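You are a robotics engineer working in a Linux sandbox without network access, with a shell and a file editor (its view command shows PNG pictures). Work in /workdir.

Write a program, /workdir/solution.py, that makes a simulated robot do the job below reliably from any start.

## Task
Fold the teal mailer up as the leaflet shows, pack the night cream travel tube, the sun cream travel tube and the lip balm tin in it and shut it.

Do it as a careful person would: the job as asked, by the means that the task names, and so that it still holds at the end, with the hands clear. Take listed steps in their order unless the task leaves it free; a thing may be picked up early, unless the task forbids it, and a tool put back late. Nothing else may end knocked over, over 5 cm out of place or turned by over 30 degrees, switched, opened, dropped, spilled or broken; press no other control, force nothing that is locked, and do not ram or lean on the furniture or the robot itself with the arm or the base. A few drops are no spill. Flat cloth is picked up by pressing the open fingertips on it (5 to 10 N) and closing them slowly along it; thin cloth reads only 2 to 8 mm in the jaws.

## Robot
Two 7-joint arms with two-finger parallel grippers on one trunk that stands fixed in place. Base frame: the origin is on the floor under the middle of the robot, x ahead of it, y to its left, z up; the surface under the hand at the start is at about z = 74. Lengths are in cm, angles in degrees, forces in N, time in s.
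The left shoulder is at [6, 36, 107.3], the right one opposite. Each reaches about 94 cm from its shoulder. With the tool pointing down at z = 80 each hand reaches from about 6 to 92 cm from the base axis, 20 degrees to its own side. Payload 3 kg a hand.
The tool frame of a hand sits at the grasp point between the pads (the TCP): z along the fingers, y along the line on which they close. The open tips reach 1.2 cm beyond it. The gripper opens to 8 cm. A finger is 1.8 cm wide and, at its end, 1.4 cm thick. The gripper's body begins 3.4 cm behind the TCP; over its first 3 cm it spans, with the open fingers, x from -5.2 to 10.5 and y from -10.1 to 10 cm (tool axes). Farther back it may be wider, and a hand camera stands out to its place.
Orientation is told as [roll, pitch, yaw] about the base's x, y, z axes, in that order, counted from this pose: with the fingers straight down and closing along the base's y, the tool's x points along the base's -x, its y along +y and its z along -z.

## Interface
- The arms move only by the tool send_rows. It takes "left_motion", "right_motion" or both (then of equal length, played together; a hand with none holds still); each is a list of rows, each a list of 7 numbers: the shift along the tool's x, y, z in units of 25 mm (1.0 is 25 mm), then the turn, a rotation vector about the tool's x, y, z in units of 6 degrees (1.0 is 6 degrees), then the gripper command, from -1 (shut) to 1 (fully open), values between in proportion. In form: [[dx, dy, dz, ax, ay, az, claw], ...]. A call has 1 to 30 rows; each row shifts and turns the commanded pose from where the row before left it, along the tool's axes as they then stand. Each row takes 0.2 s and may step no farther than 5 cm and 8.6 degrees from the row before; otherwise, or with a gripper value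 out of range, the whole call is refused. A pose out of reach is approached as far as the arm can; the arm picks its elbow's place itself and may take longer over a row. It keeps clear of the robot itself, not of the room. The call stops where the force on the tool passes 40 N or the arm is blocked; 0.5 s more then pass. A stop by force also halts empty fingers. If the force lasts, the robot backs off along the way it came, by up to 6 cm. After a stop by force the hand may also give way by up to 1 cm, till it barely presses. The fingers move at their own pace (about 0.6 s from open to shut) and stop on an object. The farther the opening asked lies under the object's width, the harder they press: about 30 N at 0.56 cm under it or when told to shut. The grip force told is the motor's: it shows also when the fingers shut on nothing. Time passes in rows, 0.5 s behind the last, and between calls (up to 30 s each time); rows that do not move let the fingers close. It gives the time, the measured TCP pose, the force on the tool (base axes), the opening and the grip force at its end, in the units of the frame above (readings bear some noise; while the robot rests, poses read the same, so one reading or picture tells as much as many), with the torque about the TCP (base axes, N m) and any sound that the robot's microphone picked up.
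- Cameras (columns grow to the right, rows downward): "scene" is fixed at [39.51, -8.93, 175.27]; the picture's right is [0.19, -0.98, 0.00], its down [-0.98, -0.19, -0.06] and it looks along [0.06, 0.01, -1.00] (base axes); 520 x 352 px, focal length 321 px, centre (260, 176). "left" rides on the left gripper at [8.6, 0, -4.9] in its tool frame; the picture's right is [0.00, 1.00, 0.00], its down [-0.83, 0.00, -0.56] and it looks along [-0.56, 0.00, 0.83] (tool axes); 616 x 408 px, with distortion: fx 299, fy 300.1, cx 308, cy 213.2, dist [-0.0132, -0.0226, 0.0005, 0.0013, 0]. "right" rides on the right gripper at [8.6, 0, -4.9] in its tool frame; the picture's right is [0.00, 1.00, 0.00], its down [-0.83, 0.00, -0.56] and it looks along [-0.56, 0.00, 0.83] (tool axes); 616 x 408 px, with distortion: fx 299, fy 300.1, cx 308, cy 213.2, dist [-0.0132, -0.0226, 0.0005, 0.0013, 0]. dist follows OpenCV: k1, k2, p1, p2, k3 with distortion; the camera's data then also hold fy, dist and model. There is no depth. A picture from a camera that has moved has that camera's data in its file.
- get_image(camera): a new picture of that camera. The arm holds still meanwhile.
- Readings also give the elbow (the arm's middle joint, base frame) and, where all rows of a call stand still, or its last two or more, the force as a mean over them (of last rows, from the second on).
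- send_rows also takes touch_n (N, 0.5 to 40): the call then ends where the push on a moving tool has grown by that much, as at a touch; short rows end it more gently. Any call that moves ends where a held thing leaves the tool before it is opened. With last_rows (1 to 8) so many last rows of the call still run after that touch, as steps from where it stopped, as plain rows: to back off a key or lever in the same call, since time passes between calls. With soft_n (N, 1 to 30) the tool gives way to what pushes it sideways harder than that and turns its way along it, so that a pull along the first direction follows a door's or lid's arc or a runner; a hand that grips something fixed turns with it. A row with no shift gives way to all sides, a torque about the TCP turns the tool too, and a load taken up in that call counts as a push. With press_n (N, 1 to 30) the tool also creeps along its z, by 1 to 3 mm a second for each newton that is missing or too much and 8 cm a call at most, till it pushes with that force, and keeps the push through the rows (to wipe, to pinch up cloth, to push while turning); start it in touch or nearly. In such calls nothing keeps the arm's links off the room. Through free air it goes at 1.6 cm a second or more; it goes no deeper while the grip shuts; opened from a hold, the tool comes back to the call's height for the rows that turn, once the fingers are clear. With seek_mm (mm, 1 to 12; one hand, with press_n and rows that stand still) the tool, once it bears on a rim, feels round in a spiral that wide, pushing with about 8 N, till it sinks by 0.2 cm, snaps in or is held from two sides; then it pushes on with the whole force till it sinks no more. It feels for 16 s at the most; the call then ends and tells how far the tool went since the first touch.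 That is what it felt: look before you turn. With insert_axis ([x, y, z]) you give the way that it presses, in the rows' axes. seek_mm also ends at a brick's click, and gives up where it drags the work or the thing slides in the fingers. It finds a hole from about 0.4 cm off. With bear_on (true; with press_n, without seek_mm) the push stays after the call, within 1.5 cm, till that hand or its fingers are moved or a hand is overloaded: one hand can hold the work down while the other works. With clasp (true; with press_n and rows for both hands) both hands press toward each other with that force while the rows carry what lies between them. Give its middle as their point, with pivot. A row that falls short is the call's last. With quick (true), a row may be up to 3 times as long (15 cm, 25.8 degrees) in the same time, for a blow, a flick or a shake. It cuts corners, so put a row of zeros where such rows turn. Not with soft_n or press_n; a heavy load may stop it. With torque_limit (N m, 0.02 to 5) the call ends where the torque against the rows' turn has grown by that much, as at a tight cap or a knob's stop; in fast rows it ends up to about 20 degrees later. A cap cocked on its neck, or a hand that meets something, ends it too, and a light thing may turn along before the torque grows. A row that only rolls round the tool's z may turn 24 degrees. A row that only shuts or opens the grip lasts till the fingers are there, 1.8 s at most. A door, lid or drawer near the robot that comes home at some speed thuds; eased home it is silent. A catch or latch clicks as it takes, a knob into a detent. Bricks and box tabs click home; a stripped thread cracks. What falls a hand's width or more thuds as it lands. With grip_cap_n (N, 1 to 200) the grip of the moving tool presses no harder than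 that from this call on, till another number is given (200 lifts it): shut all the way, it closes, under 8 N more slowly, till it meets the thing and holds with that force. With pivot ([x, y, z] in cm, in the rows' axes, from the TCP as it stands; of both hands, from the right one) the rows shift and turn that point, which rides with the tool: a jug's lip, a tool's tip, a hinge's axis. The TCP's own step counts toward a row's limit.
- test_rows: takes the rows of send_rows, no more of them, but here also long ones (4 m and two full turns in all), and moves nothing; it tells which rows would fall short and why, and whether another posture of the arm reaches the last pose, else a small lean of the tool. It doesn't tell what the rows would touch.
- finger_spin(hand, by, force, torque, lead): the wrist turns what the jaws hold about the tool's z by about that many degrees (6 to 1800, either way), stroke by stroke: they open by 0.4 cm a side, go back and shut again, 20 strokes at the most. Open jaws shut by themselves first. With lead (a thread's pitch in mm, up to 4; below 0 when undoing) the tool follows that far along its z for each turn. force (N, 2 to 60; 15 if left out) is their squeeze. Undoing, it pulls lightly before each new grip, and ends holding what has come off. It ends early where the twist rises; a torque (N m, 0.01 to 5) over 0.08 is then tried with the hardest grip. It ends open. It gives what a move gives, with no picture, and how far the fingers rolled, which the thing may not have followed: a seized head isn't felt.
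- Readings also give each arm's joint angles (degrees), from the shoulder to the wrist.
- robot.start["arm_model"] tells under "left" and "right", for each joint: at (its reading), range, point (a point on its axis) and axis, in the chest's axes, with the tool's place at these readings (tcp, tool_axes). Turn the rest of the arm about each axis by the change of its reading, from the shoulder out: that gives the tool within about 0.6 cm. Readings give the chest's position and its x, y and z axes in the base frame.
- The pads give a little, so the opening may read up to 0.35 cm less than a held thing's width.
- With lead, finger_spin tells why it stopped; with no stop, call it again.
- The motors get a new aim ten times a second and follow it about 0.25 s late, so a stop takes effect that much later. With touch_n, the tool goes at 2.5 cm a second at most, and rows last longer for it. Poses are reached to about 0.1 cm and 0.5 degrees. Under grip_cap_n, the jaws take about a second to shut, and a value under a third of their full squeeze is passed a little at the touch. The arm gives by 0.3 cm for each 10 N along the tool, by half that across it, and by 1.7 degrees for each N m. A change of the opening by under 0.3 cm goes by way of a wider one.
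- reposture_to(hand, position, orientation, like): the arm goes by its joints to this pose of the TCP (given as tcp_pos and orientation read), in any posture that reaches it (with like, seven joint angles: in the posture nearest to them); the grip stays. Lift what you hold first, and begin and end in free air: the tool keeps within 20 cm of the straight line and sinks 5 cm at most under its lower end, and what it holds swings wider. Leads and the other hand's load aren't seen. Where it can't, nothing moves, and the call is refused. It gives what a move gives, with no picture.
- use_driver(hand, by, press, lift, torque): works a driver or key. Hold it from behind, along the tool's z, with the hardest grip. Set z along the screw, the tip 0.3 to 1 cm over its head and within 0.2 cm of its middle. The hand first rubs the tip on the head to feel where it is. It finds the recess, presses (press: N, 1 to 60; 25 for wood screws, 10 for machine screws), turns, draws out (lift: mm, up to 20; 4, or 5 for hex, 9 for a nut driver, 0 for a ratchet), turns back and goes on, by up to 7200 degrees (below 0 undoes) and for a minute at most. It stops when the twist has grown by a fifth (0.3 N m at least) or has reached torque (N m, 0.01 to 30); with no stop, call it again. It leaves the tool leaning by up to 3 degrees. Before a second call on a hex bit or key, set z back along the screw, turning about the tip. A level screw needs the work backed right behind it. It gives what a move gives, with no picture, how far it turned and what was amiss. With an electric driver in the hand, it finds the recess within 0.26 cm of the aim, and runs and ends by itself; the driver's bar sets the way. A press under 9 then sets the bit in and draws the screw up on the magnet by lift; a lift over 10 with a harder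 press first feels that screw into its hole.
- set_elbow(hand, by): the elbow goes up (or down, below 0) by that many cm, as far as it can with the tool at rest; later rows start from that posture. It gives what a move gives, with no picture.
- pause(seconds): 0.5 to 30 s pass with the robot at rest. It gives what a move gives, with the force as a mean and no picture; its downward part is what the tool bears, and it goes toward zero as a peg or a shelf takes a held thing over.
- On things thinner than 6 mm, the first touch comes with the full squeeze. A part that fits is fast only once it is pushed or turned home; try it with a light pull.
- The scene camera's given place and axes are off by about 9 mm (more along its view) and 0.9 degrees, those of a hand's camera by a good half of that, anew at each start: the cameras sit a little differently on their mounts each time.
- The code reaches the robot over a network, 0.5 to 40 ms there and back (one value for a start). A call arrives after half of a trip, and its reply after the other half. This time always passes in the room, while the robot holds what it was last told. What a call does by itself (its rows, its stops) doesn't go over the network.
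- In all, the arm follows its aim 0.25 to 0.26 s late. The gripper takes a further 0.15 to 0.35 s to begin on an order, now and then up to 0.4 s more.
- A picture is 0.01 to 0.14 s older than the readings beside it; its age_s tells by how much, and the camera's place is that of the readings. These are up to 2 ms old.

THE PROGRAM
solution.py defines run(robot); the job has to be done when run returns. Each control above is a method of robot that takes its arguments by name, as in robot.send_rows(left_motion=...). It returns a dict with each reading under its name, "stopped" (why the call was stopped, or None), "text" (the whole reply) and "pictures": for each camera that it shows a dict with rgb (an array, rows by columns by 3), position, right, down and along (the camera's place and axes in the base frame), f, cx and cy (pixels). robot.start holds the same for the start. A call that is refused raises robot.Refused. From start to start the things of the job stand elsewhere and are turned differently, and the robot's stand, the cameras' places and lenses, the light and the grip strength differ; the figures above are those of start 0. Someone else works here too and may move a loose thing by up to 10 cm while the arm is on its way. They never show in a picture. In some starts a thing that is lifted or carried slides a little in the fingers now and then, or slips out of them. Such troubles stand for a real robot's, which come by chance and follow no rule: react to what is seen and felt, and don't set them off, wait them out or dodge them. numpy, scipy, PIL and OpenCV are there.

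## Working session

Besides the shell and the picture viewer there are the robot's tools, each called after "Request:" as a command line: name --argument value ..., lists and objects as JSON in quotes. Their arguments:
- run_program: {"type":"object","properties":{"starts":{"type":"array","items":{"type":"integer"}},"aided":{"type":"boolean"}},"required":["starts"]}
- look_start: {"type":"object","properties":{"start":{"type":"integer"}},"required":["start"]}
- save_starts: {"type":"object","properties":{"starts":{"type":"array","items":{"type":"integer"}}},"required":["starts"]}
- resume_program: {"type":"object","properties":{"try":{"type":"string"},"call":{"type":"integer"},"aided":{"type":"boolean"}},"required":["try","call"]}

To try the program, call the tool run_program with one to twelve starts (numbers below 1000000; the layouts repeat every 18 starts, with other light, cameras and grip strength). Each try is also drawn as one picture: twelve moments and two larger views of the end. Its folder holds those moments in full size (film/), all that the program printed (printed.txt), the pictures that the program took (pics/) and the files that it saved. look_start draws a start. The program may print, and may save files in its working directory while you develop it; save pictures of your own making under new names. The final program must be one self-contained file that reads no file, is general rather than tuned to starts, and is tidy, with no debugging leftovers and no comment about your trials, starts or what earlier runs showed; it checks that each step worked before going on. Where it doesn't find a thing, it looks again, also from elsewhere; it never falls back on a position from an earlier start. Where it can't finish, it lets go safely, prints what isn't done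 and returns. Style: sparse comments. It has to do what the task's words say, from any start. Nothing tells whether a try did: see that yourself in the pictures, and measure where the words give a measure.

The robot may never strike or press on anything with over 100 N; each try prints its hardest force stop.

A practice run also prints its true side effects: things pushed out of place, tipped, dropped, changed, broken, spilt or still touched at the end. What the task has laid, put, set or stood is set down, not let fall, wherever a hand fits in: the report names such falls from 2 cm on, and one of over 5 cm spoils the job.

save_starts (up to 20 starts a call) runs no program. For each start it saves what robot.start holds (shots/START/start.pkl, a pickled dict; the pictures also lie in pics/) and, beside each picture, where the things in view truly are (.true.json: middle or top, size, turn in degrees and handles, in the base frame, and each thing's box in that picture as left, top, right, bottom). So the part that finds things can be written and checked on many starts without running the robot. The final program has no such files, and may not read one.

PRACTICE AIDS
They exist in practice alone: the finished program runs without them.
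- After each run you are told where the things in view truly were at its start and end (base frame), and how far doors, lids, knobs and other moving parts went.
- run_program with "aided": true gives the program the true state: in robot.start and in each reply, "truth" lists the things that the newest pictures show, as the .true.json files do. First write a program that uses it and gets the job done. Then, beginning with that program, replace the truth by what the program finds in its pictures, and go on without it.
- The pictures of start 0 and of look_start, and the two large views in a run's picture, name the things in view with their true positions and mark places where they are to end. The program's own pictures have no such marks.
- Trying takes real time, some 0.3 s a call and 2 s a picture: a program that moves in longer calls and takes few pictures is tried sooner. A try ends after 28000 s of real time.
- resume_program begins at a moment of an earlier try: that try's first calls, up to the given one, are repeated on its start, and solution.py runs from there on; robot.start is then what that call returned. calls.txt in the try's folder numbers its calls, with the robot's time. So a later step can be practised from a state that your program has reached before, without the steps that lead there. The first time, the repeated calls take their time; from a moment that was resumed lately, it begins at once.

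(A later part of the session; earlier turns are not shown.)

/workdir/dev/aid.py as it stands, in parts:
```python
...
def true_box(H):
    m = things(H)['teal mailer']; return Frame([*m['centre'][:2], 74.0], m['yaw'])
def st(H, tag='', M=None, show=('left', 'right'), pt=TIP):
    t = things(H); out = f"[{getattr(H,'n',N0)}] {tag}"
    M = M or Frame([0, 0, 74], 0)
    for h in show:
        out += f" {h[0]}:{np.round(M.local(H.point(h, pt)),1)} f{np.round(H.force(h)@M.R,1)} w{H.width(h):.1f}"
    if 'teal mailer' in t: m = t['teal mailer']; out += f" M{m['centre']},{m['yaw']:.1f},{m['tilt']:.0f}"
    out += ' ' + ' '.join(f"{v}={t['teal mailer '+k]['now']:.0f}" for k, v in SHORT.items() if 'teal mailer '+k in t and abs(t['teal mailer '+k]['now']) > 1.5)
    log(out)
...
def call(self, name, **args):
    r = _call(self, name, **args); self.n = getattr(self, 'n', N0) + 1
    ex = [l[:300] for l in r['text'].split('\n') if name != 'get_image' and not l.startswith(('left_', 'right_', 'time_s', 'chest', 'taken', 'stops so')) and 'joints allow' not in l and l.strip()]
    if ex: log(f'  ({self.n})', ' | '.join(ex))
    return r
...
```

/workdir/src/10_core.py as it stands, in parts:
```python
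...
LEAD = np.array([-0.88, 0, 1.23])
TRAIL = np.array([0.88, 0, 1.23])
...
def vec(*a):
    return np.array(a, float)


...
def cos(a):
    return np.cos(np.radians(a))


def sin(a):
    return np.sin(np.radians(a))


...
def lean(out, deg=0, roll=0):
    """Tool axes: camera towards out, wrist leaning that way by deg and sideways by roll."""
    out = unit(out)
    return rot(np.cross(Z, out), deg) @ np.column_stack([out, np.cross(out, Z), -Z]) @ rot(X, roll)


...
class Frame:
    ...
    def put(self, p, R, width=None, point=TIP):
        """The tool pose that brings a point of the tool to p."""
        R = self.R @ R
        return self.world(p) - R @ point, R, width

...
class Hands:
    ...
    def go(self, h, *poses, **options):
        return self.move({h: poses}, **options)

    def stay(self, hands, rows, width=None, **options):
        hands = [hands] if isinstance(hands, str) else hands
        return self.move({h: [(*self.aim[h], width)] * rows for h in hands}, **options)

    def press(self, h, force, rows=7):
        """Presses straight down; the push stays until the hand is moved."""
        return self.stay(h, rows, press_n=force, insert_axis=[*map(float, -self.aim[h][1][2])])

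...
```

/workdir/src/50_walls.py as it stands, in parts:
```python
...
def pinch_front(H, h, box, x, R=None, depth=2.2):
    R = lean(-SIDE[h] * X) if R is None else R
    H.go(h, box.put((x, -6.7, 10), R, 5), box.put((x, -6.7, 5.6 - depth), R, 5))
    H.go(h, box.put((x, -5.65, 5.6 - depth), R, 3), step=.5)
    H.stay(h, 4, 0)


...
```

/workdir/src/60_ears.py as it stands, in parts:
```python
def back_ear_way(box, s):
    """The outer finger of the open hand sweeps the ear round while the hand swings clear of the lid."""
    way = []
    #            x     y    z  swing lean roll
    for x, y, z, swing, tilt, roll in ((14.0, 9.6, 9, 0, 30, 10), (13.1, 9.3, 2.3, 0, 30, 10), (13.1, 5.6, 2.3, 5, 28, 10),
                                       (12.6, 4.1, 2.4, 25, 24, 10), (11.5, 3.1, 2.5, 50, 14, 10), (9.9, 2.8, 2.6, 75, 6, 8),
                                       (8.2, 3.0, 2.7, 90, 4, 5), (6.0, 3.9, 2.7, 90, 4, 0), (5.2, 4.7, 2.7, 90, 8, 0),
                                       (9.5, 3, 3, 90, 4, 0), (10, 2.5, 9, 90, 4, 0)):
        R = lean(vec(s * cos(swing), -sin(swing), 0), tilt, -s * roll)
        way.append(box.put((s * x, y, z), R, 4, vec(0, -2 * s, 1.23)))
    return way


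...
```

View /workdir/pics/m.png

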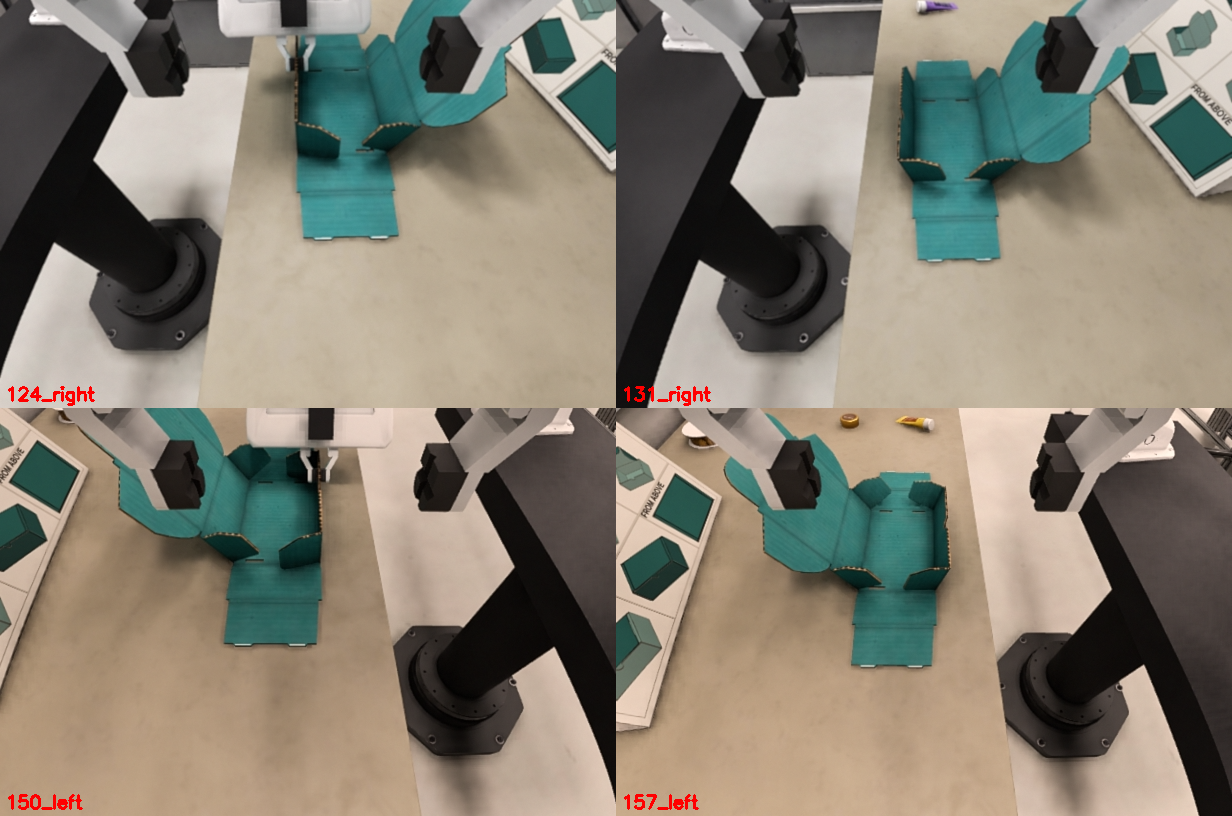

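```bash
cd /workdir
sed -i 's/, (5.2, 4.7, 2.7, 90, 8, 0),/,/; s/(6.0, 3.9, 2.7, 90, 4, 0)/(6.1, 3.8, 2.7, 90, 4, 0)/' src/60_ears.py
cat > src/70_sides.py <<'E'


def lid_pull_way(box, s):
    """A nearly level finger behind the wing draws the back wall upright."""
    R = lean(s * X, 60)
    arc = [vec(11 * s, 5.65 + 11.5 * cos(a) + 1.6 * sin(a), 11.5 * sin(a) - 1.3 * cos(a)) for a in (40, 55, 70, 85, 97)]
    return [box.put(p, R, 0) for p in [arc[0] + vec(7 * s, 0, 5), arc[0] + 4 * s * X, *arc]]


def side_way(box, s):
    """One finger raises the outer wall and rolls the inner wall over it."""
    def at(hinge, r, a, tilt, point):
        p = vec(s * (hinge[0] + r * cos(a) + .15 * sin(a)), -2.6, hinge[1] + r * sin(a) - .15 * cos(a))
        return box.put(p, lean(s * X, tilt), 4.5, point + vec(0, -2.95 * s, 0))
    up = [at((9.33, .15), 10.3, a, np.interp(a, [10, 50], [33, 45]), LEAD) for a in range(15, 91, 15)]
    over = [at((9.33, 5.64), r, a, tilt, LEAD) for r, a, tilt in ((4.8, 105, 45), (4.8, 120, 40), (4.8, 140, 35), (4.8, 160, 28), (4.8, 180, 20))]
    down = [at((8.8, 5.8), r, a, tilt, TRAIL) for r, a, tilt in ((3.4, 200, 10), (3.8, 220, 5), (4.0, 240, 0), (4.0, 255, 0), (4.0, 268, 0))]
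    return up + over + down
E
cat > dev/t.py <<'E'
N0=124
def run(robot):
    H = Hands(robot); box=true_box(H); H.call('get_image',camera='right')
    s,h,o=1,'right','left'
    R=lean(-s*X,10)
    pinch_front(H,o,box,-7.3*s,R,depth=2.4); st(H,'pinch',box,[o])
    H.go(h,*lid_pull_way(box,s)); st(H,'pulled',box)
    H.stay(o,3,.7); H.go(o,box.put((-7.3*s,-5.65,2.2),R,.7),step=.5); st(H,'loose',box)
    H.press(o,8,14); st(H,'trap',box); H.stay(o,4,0); st(H,'shut',box)
    H.go(h,box.put((11*s,13,10),lean(s*X,60)),box.put((19*s,11,12),lean(s*X,60))); st(H,'free',box)
    H.go(h,box.put((12*s,0,14),lean(s*X,30),8)); H.call('get_image',camera=h)
    H.go(h,box.put((20*s,0,7),lean(s*X,45),8)); H.call('get_image',camera=h)
E
dev/b
```

```text
(no output)
```

Request:
resume_program --try "036_start1" --call 124 --aided true

```text
start 1: the program ran to its end; ended at 263 s after 14 calls; force stops 0; side effects: gift box front is still touched; picture: runs/037_start1/film.png
truly, at the start (base frame, cm): teal mailer middle [56.3, -0.6, 74.1], turned -65.0 degrees; night cream travel tube middle [54.1, 43.3, 74.8], turned -71.0 degrees; teal mailer inside top [56.7, -0.5, 74.3], turned -65.0 degrees; sun cream travel tube middle [52.2, -22.8, 74.8], turned -128.0 degrees; lip balm tin middle [74.7, -15.5, 74.9], turned -20.0 degrees; teal mailer right inner wall middle [64.1, -17.1, 74.1], turned to 0.0 degrees (shut 90.0, open 0.0); teal mailer right front ear middle [53.8, -14.6, 74.1], turned to -0.0 degrees (shut 90.0, open 0.0); teal mailer left inner wall middle [48.5, 15.8, 74.1], turned to 0.0 degrees (shut 90.0, open 0.0); teal mailer right wall top middle [62.8, -14.4, 74.1], turned to 0.0 degrees (shut 90.0, open 0.0); teal mailer right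 outer wall middle [61.5, -11.6, 74.1], turned to -0.0 degrees (shut 90.0, open 0.0); teal mailer left wall top middle [49.8, 13.1, 74.1], turned to 0.0 degrees (shut 90.0, open 0.0); teal mailer left outer wall middle [51.1, 10.3, 74.1], turned to -0.0 degrees (shut 90.0, open 0.0); teal mailer left back ear middle [58.9, 13.3, 74.1], turned to 0.0 degrees (shut 90.0, open 0.0); teal mailer right back ear middle [68.7, -7.4, 74.1], turned to 0.0 degrees (shut 90.0, open 0.0); teal mailer left front ear middle [43.9, 6.2, 74.1], turned to -0.0 degrees (shut 90.0, open 0.0); teal mailer front wall middle [48.8, -4.2, 74.1], turned to 0.0 degrees (shut 90.0, open 0.0)
truly, at the end (base frame, cm): teal mailer middle [54.0, 1.5, 74.1], turned -90.0 degrees; night cream travel tube middle [54.1, 43.3, 74.8], turned -71.0 degrees; teal mailer inside top [54.4, 1.5, 74.3], turned -90.0 degrees; sun cream travel tube middle [51.9, -41.9, 74.8], turned -128.0 degrees; lip balm tin middle [67.9, -42.0, 74.9], turned -20.0 degrees; teal mailer left front ear middle [50.7, 11.1, 76.8], turned to 75.2 degrees (shut 90.0, open 0.0); teal mailer front wall middle [48.3, 1.5, 76.9], turned to 89.6 degrees (shut 90.0, open 0.0); teal mailer left outer wall middle [54.0, 13.6, 74.2], turned to 0.2 degrees (shut 90.0, open 0.0); teal mailer right inner wall middle [54.1, -16.7, 74.2], turned to -0.0 degrees (shut 90.0, open 0.0); teal mailer right wall top middle [54.0, -13.7, 74.2], turned to 0.3 degrees (shut 90.0, open 0.0); teal mailer left back ear middle [58.5, 11.0, 77.5], turned to 77.4 degrees (shut 90.0, open 0.0); teal mailer left wall top middle [54.0, 16.7, 74.2], turned to 0.0 degrees (shut 90.0, open 0.0); teal mailer right outer wall middle [54.0, -10.6, 74.2], turned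 to 0.0 degrees (shut 90.0, open 0.0); teal mailer left inner wall middle [54.0, 19.7, 74.2], turned to -0.0 degrees (shut 90.0, open 0.0); teal mailer back wall middle [60.8, 1.5, 76.7], turned to 65.2 degrees (shut 90.0, open 0.0); teal mailer right front ear middle [50.8, -8.1, 76.8], turned to 76.3 degrees (shut 90.0, open 0.0)
truly, parts that move: teal mailer right inner wall turns from 90 (shut) to 0 (open) degrees: 0 at the start, 0 to 0 on the way, -0 at the end; teal mailer right front ear turns from 90 (shut) to 0 (open) degrees: -0 at the start, -0.7 to 152.2 on the way, 76.3 at the end; teal mailer left inner wall turns from 90 (shut) to 0 (open) degrees: 0 at the start, 0 to 0 on the way, -0 at the end; teal mailer right wall top turns from 90 (shut) to 0 (open) degrees: 0 at the start, 0 to 0.4 on the way, 0.3 at the end; teal mailer right outer wall turns from 90 (shut) to 0 (open) degrees: -0 at the start, -0 to 0.4 on the way, 0 at the end; teal mailer left wall top turns from 90 (shut) to 0 (open) degrees: 0 at the start, 0 to 0 on the way, 0 at the end; teal mailer left outer wall turns from 90 (shut) to 0 (open) degrees: -0 at the start, -0 to 0.6 on the way, 0.2 at the end; teal mailer left back ear turns from 90 (shut) to 0 (open) degrees: 0 at the start, -1.2 to 148.1 on the way, 77.4 at the end
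```

```bash
cd /workdir; dev/l 250; dev/m -2:
```

```text
/workdir/runs/037_start1/ last call: 138 262.8 s get_image
[128] pinch l:[-7.2 -5.6 3.3] f[0.6 -0.6 1.3] w0.3 M[53.9, 0.2, 74.2],-90.0,0 F=90 B=57 lfe=75 rfe=76 lbe=78 rbe=72
[129] pulled l:[-7.2 -5.6 3.3] f[-0.3 -0.8 -0.4] w0.3 r:[11.3 6.1 11.6] f[0.6 0.5 -0.6] w0.0 M[53.9, 0.1, 74.3],-90.0,1 F=91 lfe=75 lbe=78 rbe=72 rw=4
[131] loose l:[-7.2 -5.5 2.5] f[0.6 0.3 3.1] w0.8 r:[11.3 6.1 11.6] f[0.3 -0.4 0.2] w0.0 M[53.9, 0.8, 74.2],-96.0,0 F=81 B=88 L=2 lfe=75 lbe=78 rbe=72 rw=2
[132] trap l:[-7.2 -5.5 1.2] f[-0.5 1.1 2.7] w0.7 r:[11.3 6.1 11.6] f[0.2 -0.5 0. ] w0.0 M[53.7, 0.9, 74.2],-96.0,0 F=81 B=87 L=2 lfe=75 lbe=78 rbe=72 rw=2
[133] shut l:[-7.2 -5.6 1.3] f[-1. -0.4 4.7] w0.3 r:[11.3 6.1 11.6] f[1.3 0.6 -0.3] w0.0 M[54.0, 1.5, 74.2],-90.0,0 F=90 B=92 lfe=75 lbe=77 rbe=72 rw=3
[134] free l:[-7.2 -5.6 1.3] f[-1.8 0. 4.8] w0.3 r:[19.1 11.1 12.2] f[-1.2 -0.2 0.2] w0.0 M[54.0, 1.5, 74.2],-90.0,0 F=90 B=66 lfe=75 rfe=76 lbe=77 rbe=72
```

View /workdir/pics/m.png

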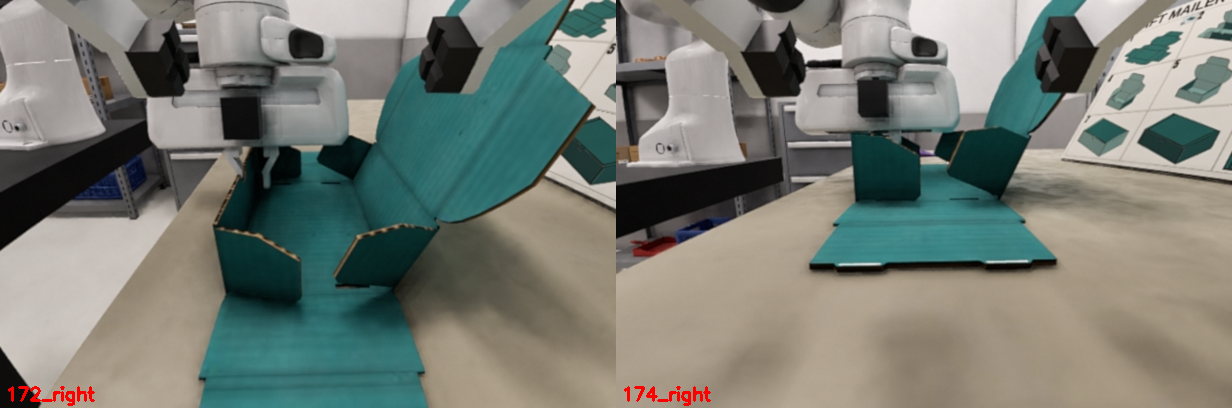

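```bash
cd /workdir; wc -l src/*.py dev/*; cat src/10_core.py
```

```text
  181 src/10_core.py
   39 src/20_model.py
   83 src/40_slide.py
   66 src/50_walls.py
   27 src/60_ears.py
   18 src/70_sides.py
   28 dev/aid.py
    2 dev/b
  103 dev/base.py
    6 dev/carry.py
   25 dev/clear.py
   10 dev/common.py
    2 dev/l
   21 dev/lib.py
   21 dev/m
   12 dev/t.py
   15 dev/t1.py
  659 total
"""Folds the mailer, packs the three items into it and shuts it. Lengths in cm, angles in degrees."""
import cv2
import numpy as np
from scipy.optimize import least_squares, nnls
from scipy.spatial.transform import Rotation

X, Y, Z = np.eye(3)
DOWN = np.diag([-1.0, 1.0, -1.0])
SIDE = {'left': 1, 'right': -1}
OTHER = {'left': 'right', 'right': 'left'}

# Points of the finger ends in the tool frame; the camera is on the side of TRAIL.
TIP = np.array([0, 0, 1.23])
LEAD = np.array([-0.88, 0, 1.23])
TRAIL = np.array([0.88, 0, 1.23])


class Trouble(Exception):
    pass


def vec(*a):
    return np.array(a, float)


def norm(a):
    return float(np.linalg.norm(a))


def unit(a):
    return np.asarray(a, float) / norm(a)


def cos(a):
    return np.cos(np.radians(a))


def sin(a):
    return np.sin(np.radians(a))


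def wrap(a):
    return (a + 180) % 360 - 180


def heading(d):
    return float(np.degrees(np.arctan2(d[1], d[0])))


def level(a):
    return vec(cos(a), sin(a), 0)


def rot(axis, deg):
    return Rotation.from_rotvec(unit(axis) * np.radians(deg)).as_matrix()


def rotvec(R):
    return np.degrees(Rotation.from_matrix(R).as_rotvec())


def from_rotvec(v):
    return Rotation.from_rotvec(np.radians(v)).as_matrix()


def lean(out, deg=0, roll=0):
    """Tool axes: camera towards out, wrist leaning that way by deg and sideways by roll."""
    out = unit(out)
    return rot(np.cross(Z, out), deg) @ np.column_stack([out, np.cross(out, Z), -Z]) @ rot(X, roll)


def split(R, hand):
    """A tool orientation as its yaw, within the range of that wrist, and its tilt."""
    axis = np.cross(Z, -R[:, 2])
    tilt = np.zeros(3) if norm(axis) < 1e-9 else unit(axis) * np.degrees(np.arctan2(norm(axis), -R[2, 2]))
    middle = -76 * SIDE[hand]
    return np.r_[middle + wrap(heading(-from_rotvec(-tilt) @ R[:, 0]) - middle), tilt]


def join(q):
    return from_rotvec(q[1:]) @ rot(Z, q[0]) @ DOWN


class Frame:
    """A level frame."""

    def __init__(self, origin, yaw):
        self.origin, self.yaw, self.R = np.array(origin, float), float(yaw), rot(Z, yaw)

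    def world(self, p):
        return self.origin + np.asarray(p, float) @ self.R.T

    def local(self, p):
        return (np.asarray(p, float) - self.origin) @ self.R

    def put(self, p, R, width=None, point=TIP):
        """The tool pose that brings a point of the tool to p."""
        R = self.R @ R
        return self.world(p) - R @ point, R, width

    def turned(self, about, deg):
        return Frame(about + rot(Z, deg) @ (self.origin - about), self.yaw + deg)


class Hands:
    def __init__(self, robot):
        self.robot, self.read = robot, dict(robot.start)
        self.aim = {h: self.pose(h) for h in SIDE}
        self.grip = {h: self.width(h) for h in SIDE}

    def pose(self, h):
        R = Rotation.from_euler('xyz', self.read[h + '_orientation'], degrees=True).as_matrix()
        return vec(*self.read[h + '_tcp_pos']), R @ DOWN

    def point(self, h, point=TIP):
        p, R = self.pose(h)
        return p + R @ point

    def force(self, h):
        return vec(*self.read[h + '_ft_force'])

    def width(self, h):
        return self.read[h + '_gripper_width']

    def call(self, name, **args):
        reply = getattr(self.robot, name)(**args)
        self.read.update(reply)
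        return reply

    def plan(self, ways, step, turn):
        """Cuts the ways between poses into steps of one row each."""
        now = {h: (self.aim[h][0], split(self.aim[h][1], h), self.grip[h]) for h in ways}
        steps = {h: [] for h in ways}
        for goals in zip(*ways.values()):
            new = {h: (np.array(p, float), split(R, h), now[h][2] if w is None else w) for h, (p, R, w) in zip(ways, goals)}
            n = max(max(norm(new[h][0] - now[h][0]) / step, norm(new[h][1] - now[h][1]) / turn) for h in ways)
            n = max(1, int(np.ceil(n - 1e-6)))
            for h in ways:
                (p0, q0, _), (p1, q1, w) = now[h], new[h]
                steps[h] += [(p0 + (p1 - p0) * t, join(q0 + (q1 - q0) * t), w) for t in np.arange(1, n + 1) / n]
            now = new
        return steps

    def rows(self, h, steps):
        rows, (p0, R0) = [], self.aim[h]
        for p, R, w in steps:
            rows.append([*map(float, R0.T @ (p - p0) / 2.5), *map(float, rotvec(R0.T @ R) / 6), float(np.clip(w / 4 - 1, -1, 1))])
            p0, R0 = p, R
        return rows

    def move(self, ways, step=3.0, turn=7.0, **options):
        """Plays poses (position, axes, opening) with one hand or both; False if the robot stopped."""
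        steps = self.plan(ways, step, turn)
        for i in range(0, len(next(iter(steps.values()))), 30):
            part = {h: steps[h][i:i + 30] for h in ways}
            reply = self.call('send_rows', **{h + '_motion': self.rows(h, part[h]) for h in ways}, **options)
            for h in ways:
                self.aim[h], self.grip[h] = part[h][-1][:2], part[h][-1][2]
                if reply['stopped'] or 'press_n' in options or norm(self.pose(h)[0] - self.aim[h][0]) > 1.5:
                    self.aim[h] = self.pose(h)
            if reply['stopped']:
                return False
        return True

    def go(self, h, *poses, **options):
        return self.move({h: poses}, **options)

    def stay(self, hands, rows, width=None, **options):
        hands = [hands] if isinstance(hands, str) else hands
        return self.move({h: [(*self.aim[h], width)] * rows for h in hands}, **options)

    def press(self, h, force, rows=7):
        """Presses straight down; the push stays until the hand is moved."""
        return self.stay(h, rows, press_n=force, insert_axis=[*map(float, -self.aim[h][1][2])])

    def away(self, shifts, **options):
        """Moves hands off what they touch."""
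        done = self.move({h: [(self.aim[h][0] + d, self.aim[h][1], None)] for h, d in shifts.items()}, **options)
        for h in shifts:
            self.aim[h] = self.pose(h)
        return done
```

```bash
cd /workdir; cat src/20_model.py src/40_slide.py src/50_walls.py src/60_ears.py src/70_sides.py
```

```text
def mirrored(half):
    return half + [(-x, y) for x, y in half[::-1]]


def side_panels(s):
    def part(parent, hinge, outline):
        return parent, (s * hinge, 0), s * X, [(s * x, y) for x, y in outline]

    ear = [(9, 5.9), (14.2, 5.9), (14.2, 9.25), (12, 10.9), (9, 10.9)]
    return {('front ear', s): part('front', 9, [(x, -y) for x, y in ear]),
            ('back ear', s): part('back', 9, ear),
            ('outer', s): part('base', 9.33, [(9.33, -5.8), (14.82, -5.8), (14.82, 5.8), (9.33, 5.8)]),
            ('top', s): part(('outer', s), 14.82, [(14.82, -5.4), (15.5, -5.4), (15.5, 5.4), (14.82, 5.4)]),
            ('inner', s): part(('top', s), 15.5, [(15.5, -5.3), (20.8, -5.05), (20.8, 5.05), (15.5, 5.3)]),
            ('wing', s): part('lid', 8.2, [(8.2, 11.45), (10.2, 12.45), (11.6, 13.95), (12.7, 15.85), (12.7, 19.75), (8.2, 21.45)])}


# The flat blank: x to the right, y towards the lid. Each panel: parent, point on its crease, way out from it, outline.
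PANELS = {
    'base': (None, None, None, mirrored([(9.33, -5.65), (9.33, 5.65)])),
    'front': ('base', (0, -5.65), -Y, mirrored([(.01, -10), (.8, -10.35), (1.1, -11.1), (9, -11.1), (9, -5.65)])),
    'back': ('base', (0, 5.65), Y, mirrored([(9, 5.65), (9, 11.15)])),
    'lid': ('back', (0, 11.15), Y, mirrored([(8.2, 11.15), (8.2, 22.1)])),
    'tuck': ('lid', (0, 22.1), Y, mirrored([(7.7, 22.1), (7.7, 25.4), (7.2, 26.5), (6.1, 27)])),
    **side_panels(1), **side_panels(-1)}


def folded(angles):
    """For each panel, the turn and shift that take it from the flat blank to its folded place."""
    places = {}
    for name, (parent, crease, out, _) in PANELS.items():
        R, t = places.get(parent, (np.eye(3), np.zeros(3)))
        if angles.get(name):
            c, turn = vec(*crease, .15), rot(np.cross(out, Z), angles[name])
            R, t = R @ turn, t + R @ (c - turn @ c)
        places[name] = R, t
    return places


# Places on the right half of the flat blank where a finger can push: x, y, outward heading.
RIM = [(7, -11.1, -90), (14.2, -8.4, 0), (18.3, -5.17, -87), (20.8, 0, 0), (18.3, 5.17, 87), (14.2, 8.4, 0),
       (12.7, 17.8, 0), (10.9, 20.4, 69), (7.7, 24.4, 0), (4.5, 27, 90)]
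RIM += [(-x, y, 180 - a) for x, y, a in RIM]
MIDDLE = vec(0, 5.5, 0)


def between(a, b, t):
    turn = a.yaw + t * wrap(b.yaw - a.yaw)
    return Frame((1 - t) * a.world(MIDDLE) + t * b.world(MIDDLE) - rot(Z, turn) @ MIDDLE, turn)


def push_places(box, goal, edge):
    """The two rim places from which the blank is best pushed to goal, with their cost."""
    frames = [between(box, goal, t) for t in (0, .5, 1)]
    shift, spin, radius = goal.world(MIDDLE) - box.world(MIDDLE), np.radians(wrap(goal.yaw - box.yaw)), 13.5
    loads = [unit(np.r_[(shift @ f.R)[:2], radius * spin]) for f in frames]
    best = (np.inf, None)
    for left in RIM:
        for right in RIM:
            ends = np.array([f.world([[*left[:2], 0], [*right[:2], 0]]) for f in frames])
            span = norm(ends[0, 0] - ends[0, 1])
            slant = max(abs(wrap(heading(l - r) - 90)) for l, r in ends)
            if span < 22 or slant > 75 or max(edge.local(ends[..., :])[..., 0].ravel()) > 37:
                continue
            for cone in (3, 10, 17, 24, 31):
                pushes = [(vec(x, y, 0) - MIDDLE, -level(a + c)) for x, y, a in (left, right) for c in (-cone, cone)]
                A = np.array([[f[0], f[1], np.cross(p, f)[2] / radius] for p, f in pushes]).T
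                fits = [nnls(A, w) for w in loads]
                if max(r for _, r in fits) < .02:
                    cost = cone + max(slant - 50, 0) + 8 * max(x.sum() for x, _ in fits) + 30 * (span < 26)
                    best = min(best, (cost, {'left': left, 'right': right}), key=lambda b: b[0])
                    break
    return best


def push_blank(H, box, goal, places):
    def poses(t, off, z):
        f = between(box, goal, t)
        return {h: f.put(vec(x, y, z[h]) + (off + .88) * level(a), lean(level(a + flip[h])), 0) for h, (x, y, a) in places.items()}

    middle = between(box, goal, .5).yaw
    flip = {h: 0 if abs(wrap(middle + a - 90 * SIDE[h])) < 100 else 180 for h, (_, _, a) in places.items()}
    hover = {h: .4 for h in SIDE}
    high, low = poses(0, 1, {h: 9 for h in SIDE}), poses(0, 1, hover)
    H.move({h: [high[h], low[h]] for h in SIDE})
    length = max(norm(poses(1, 0, hover)[h][0] - poses(0, 0, hover)[h][0]) for h in SIDE)
    n = int(np.ceil(length / 3))
    for i, (t, off) in enumerate([(0, 1), (0, 1), (0, 0)] + [(i / n, 0) for i in range(1, n + 1)]):
        heights = {h: box.local(H.point(h))[2] for h in SIDE}
        if any(heights[h] > .22 and H.force(h)[2] > 2.5 for h in SIDE):
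            break
        for h in SIDE:
            hover[h] -= (.9 if i == 0 else .4) * (heights[h] - .08 - .02 * max(H.force(h)[2] - 1, 0))
        if not H.move({h: [p] for h, p in poses(t, off, hover).items()}, step=.6 if off == 0 else .08):
            break
    log('   pushed to', t)  #DBG
    H.away({h: 9 * Z for h in SIDE})


def place_blank(H, find, goal, edge):
    """Pushes the flat blank to goal, stroke by stroke."""
    for _ in range(12):
        box = find()
        turn = wrap(goal.yaw - box.yaw)
        miss = edge.R.T @ (goal.world(MIDDLE) - box.world(MIDDLE))
        log('blank at', box.origin, box.yaw)  #DBG
        if abs(turn) < 4 and abs(miss[0]) < .7 and abs(miss[1]) < 2:
            return box
        plans = []
        for most in (60, 45, 30, 15, 0):
            part = np.clip(turn, -most, most) if miss[0] > -5 or most <= 15 else None
            if part is not None:
                to = Frame(goal.world(MIDDLE) - rot(Z, box.yaw + part) @ MIDDLE, box.yaw + part)
                cost, places = push_places(box, to, edge)
                plans.append((cost + .6 * abs(turn - part), to, places))
        cost, to, places = min(plans, key=lambda p: p[0])
        if places is None:
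            break
        push_blank(H, box, to, places)
    raise Trouble('the blank could not be brought to the table edge')


def hold(H, h, box, p, R, width, force, point=TRAIL, up=10):
    """Presses the card to the table."""
    p = vec(*p)
    H.go(h, box.put(p + up * Z, R, width, point), box.put(p + .35 * Z, R, width, point))
    H.press(h, force)


def arc(box, out, hinge, angles, radii, leans, along=0, width=None):
    """Poses of a finger that pushes a flap up from behind."""
    angles, radii, leans = np.broadcast_arrays(angles, radii, leans)
    return [box.put(out * (hinge + r * cos(a) + .15 * sin(a)) + np.cross(Z, out) * along + Z * (.15 + r * sin(a) - .15 * cos(a)),
                    lean(out, tilt), width, LEAD) for a, r, tilt in zip(angles, radii, leans)]


def fold_front(H, box):
    hold(H, 'left', box, (0, 1.3, .3), lean(Y, 33), 8, 16)
    R = lean(-Y, 35)
    H.go('right', *[box.put(p, R, 4, LEAD) for p in ((0, -13.5, 8), (0, -13.5, -1.8), (0, -10.2, -1.8))])
    st(H, 'under', box)  #DBG
    angles = np.arange(-20, 144, 6.)
    way = arc(box, -Y, 5.65, angles, np.interp(angles, [0, 140], [4.6, 4.4]), np.interp(angles, [0, 40, 140], [35, 45, 42]))
    for i in range(0, len(way), 4):  #DBG
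        H.go('right', *way[i:i + 4]); st(H, 'arc', box)  #DBG
    H.go('right', *way[:14:-2], box.put((0, -12, 7), R, 4, LEAD))
    H.away({'left': 12 * Z})


def pinch_front(H, h, box, x, R=None, depth=2.2):
    R = lean(-SIDE[h] * X) if R is None else R
    H.go(h, box.put((x, -6.7, 10), R, 5), box.put((x, -6.7, 5.6 - depth), R, 5))
    H.go(h, box.put((x, -5.65, 5.6 - depth), R, 3), step=.5)
    H.stay(h, 4, 0)


def turn_by_front(H, h, box, goal, turn):
    pinch_front(H, h, box, 0, depth=3)
    st(H, 'pinched', box)  #DBG
    grip = box.local(H.aim[h][0]), box.R.T @ H.aim[h][1]
    frames = [Frame(box.origin + (goal.origin - box.origin) * t, box.yaw + turn * t) for t in np.linspace(0, 1, 31)]
    H.go(h, *[f.put(grip[0] + .25 * Z, grip[1], 0, 0 * Z) for f in frames], goal.put(*grip, 0, 0 * Z))
    st(H, 'turned', goal)  #DBG
    release_front(H, h, goal)


def release_front(H, h, box):
    """Lets the wall spring back before the fingers open, so that it does not shove the blank."""
    p, R = H.aim[h]
    crease, back = box.world((0, -5.65, .15)), rot(box.R @ X, 16)
    H.go(h, (crease + back @ (p - crease), back @ R, 0), turn=4)
    H.stay(h, 3, 4)
    H.away({h: back @ Z * 10})


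def fold_back(H, box):
    hold(H, 'left', box, (14.8, -1.5, .3), lean(X, 33), 3.5, 14, up=14)
    H.go('right', *[box.put(p, lean(Y, tilt), 0, LEAD) for p, tilt in (((4.5, 28.3, 6), 10), ((4.5, 28.3, -2.2), 20), ((4.5, 25.9, -2.2), 33))])
    st(H, 'under', box)  #DBG
    angles = np.arange(-4, 145, 4.)
    way = arc(box, Y, 5.65, angles, np.interp(angles, [0, 25, 85, 125], [20.2, 20, 19.5, 12]),
              np.interp(angles, [0, 40, 85, 105, 140], [33, 33, 55, 50, 30]), along=-4.5)
    for i in range(0, len(way), 5):  #DBG
        H.go('right', *way[i:i + 5]); st(H, 'arc', box)  #DBG
    H.go('right', *way[:15:-2], box.put((4.5, 20, 17), lean(Y, 30), 0, LEAD))
    H.away({'left': box.R @ vec(4, 0, 12)})


def back_ear_way(box, s):
    """The outer finger of the open hand sweeps the ear round while the hand swings clear of the lid."""
    way = []
    #            x     y    z  swing lean roll
    for x, y, z, swing, tilt, roll in ((14.0, 9.6, 9, 0, 30, 10), (13.1, 9.3, 2.3, 0, 30, 10), (13.1, 5.6, 2.3, 5, 28, 10),
                                       (12.6, 4.1, 2.4, 25, 24, 10), (11.5, 3.1, 2.5, 50, 14, 10), (9.9, 2.8, 2.6, 75, 6, 8),
                                       (8.2, 3.0, 2.7, 90, 4, 5), (6.1, 3.8, 2.7, 90, 4, 0),
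                                       (9.5, 3, 3, 90, 4, 0), (10, 2.5, 9, 90, 4, 0)):
        R = lean(vec(s * cos(swing), -sin(swing), 0), tilt, -s * roll)
        way.append(box.put((s * x, y, z), R, 4, vec(0, -2 * s, 1.23)))
    return way


def front_ear_way(box, s):
    R, way = lean(s * X), []
    for e in range(0, 151, 15):
        push = vec(-s * sin(e), cos(e), 0)
        way.append(vec(9 * s, -5.65, 2.9) + 3.4 * vec(s * cos(e), sin(e), 0) - push * (.15 + .9 * abs(sin(e)) + 1.5 * abs(cos(e))))
    start, end = way[0] - 1.8 * Y, vec(11.8 * s, -2.4, 2.9)
    return [box.put(p, R, 0) for p in [start + 7 * Z, start, *way, way[7], end, end + 7 * Z]]


def hold_front(H, h, box, x, tilt=25, force=10):
    pinch_front(H, h, box, x, lean(-SIDE[h] * X, tilt), depth=2.6)
    H.press(h, force, 6)


def lid_pull_way(box, s):
    """A nearly level finger behind the wing draws the back wall upright."""
    R = lean(s * X, 60)
    arc = [vec(11 * s, 5.65 + 11.5 * cos(a) + 1.6 * sin(a), 11.5 * sin(a) - 1.3 * cos(a)) for a in (40, 55, 70, 85, 97)]
    return [box.put(p, R, 0) for p in [arc[0] + vec(7 * s, 0, 5), arc[0] + 4 * s * X, *arc]]


def side_way(box, s):
    """One finger raises the outer wall and rolls the inner wall over it."""
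    def at(hinge, r, a, tilt, point):
        p = vec(s * (hinge[0] + r * cos(a) + .15 * sin(a)), -2.6, hinge[1] + r * sin(a) - .15 * cos(a))
        return box.put(p, lean(s * X, tilt), 4.5, point + vec(0, -2.95 * s, 0))
    up = [at((9.33, .15), 10.3, a, np.interp(a, [10, 50], [33, 45]), LEAD) for a in range(15, 91, 15)]
    over = [at((9.33, 5.64), r, a, tilt, LEAD) for r, a, tilt in ((4.8, 105, 45), (4.8, 120, 40), (4.8, 140, 35), (4.8, 160, 28), (4.8, 180, 20))]
    down = [at((8.8, 5.8), r, a, tilt, TRAIL) for r, a, tilt in ((3.4, 200, 10), (3.8, 220, 5), (4.0, 240, 0), (4.0, 255, 0), (4.0, 268, 0))]
    return up + over + down
```

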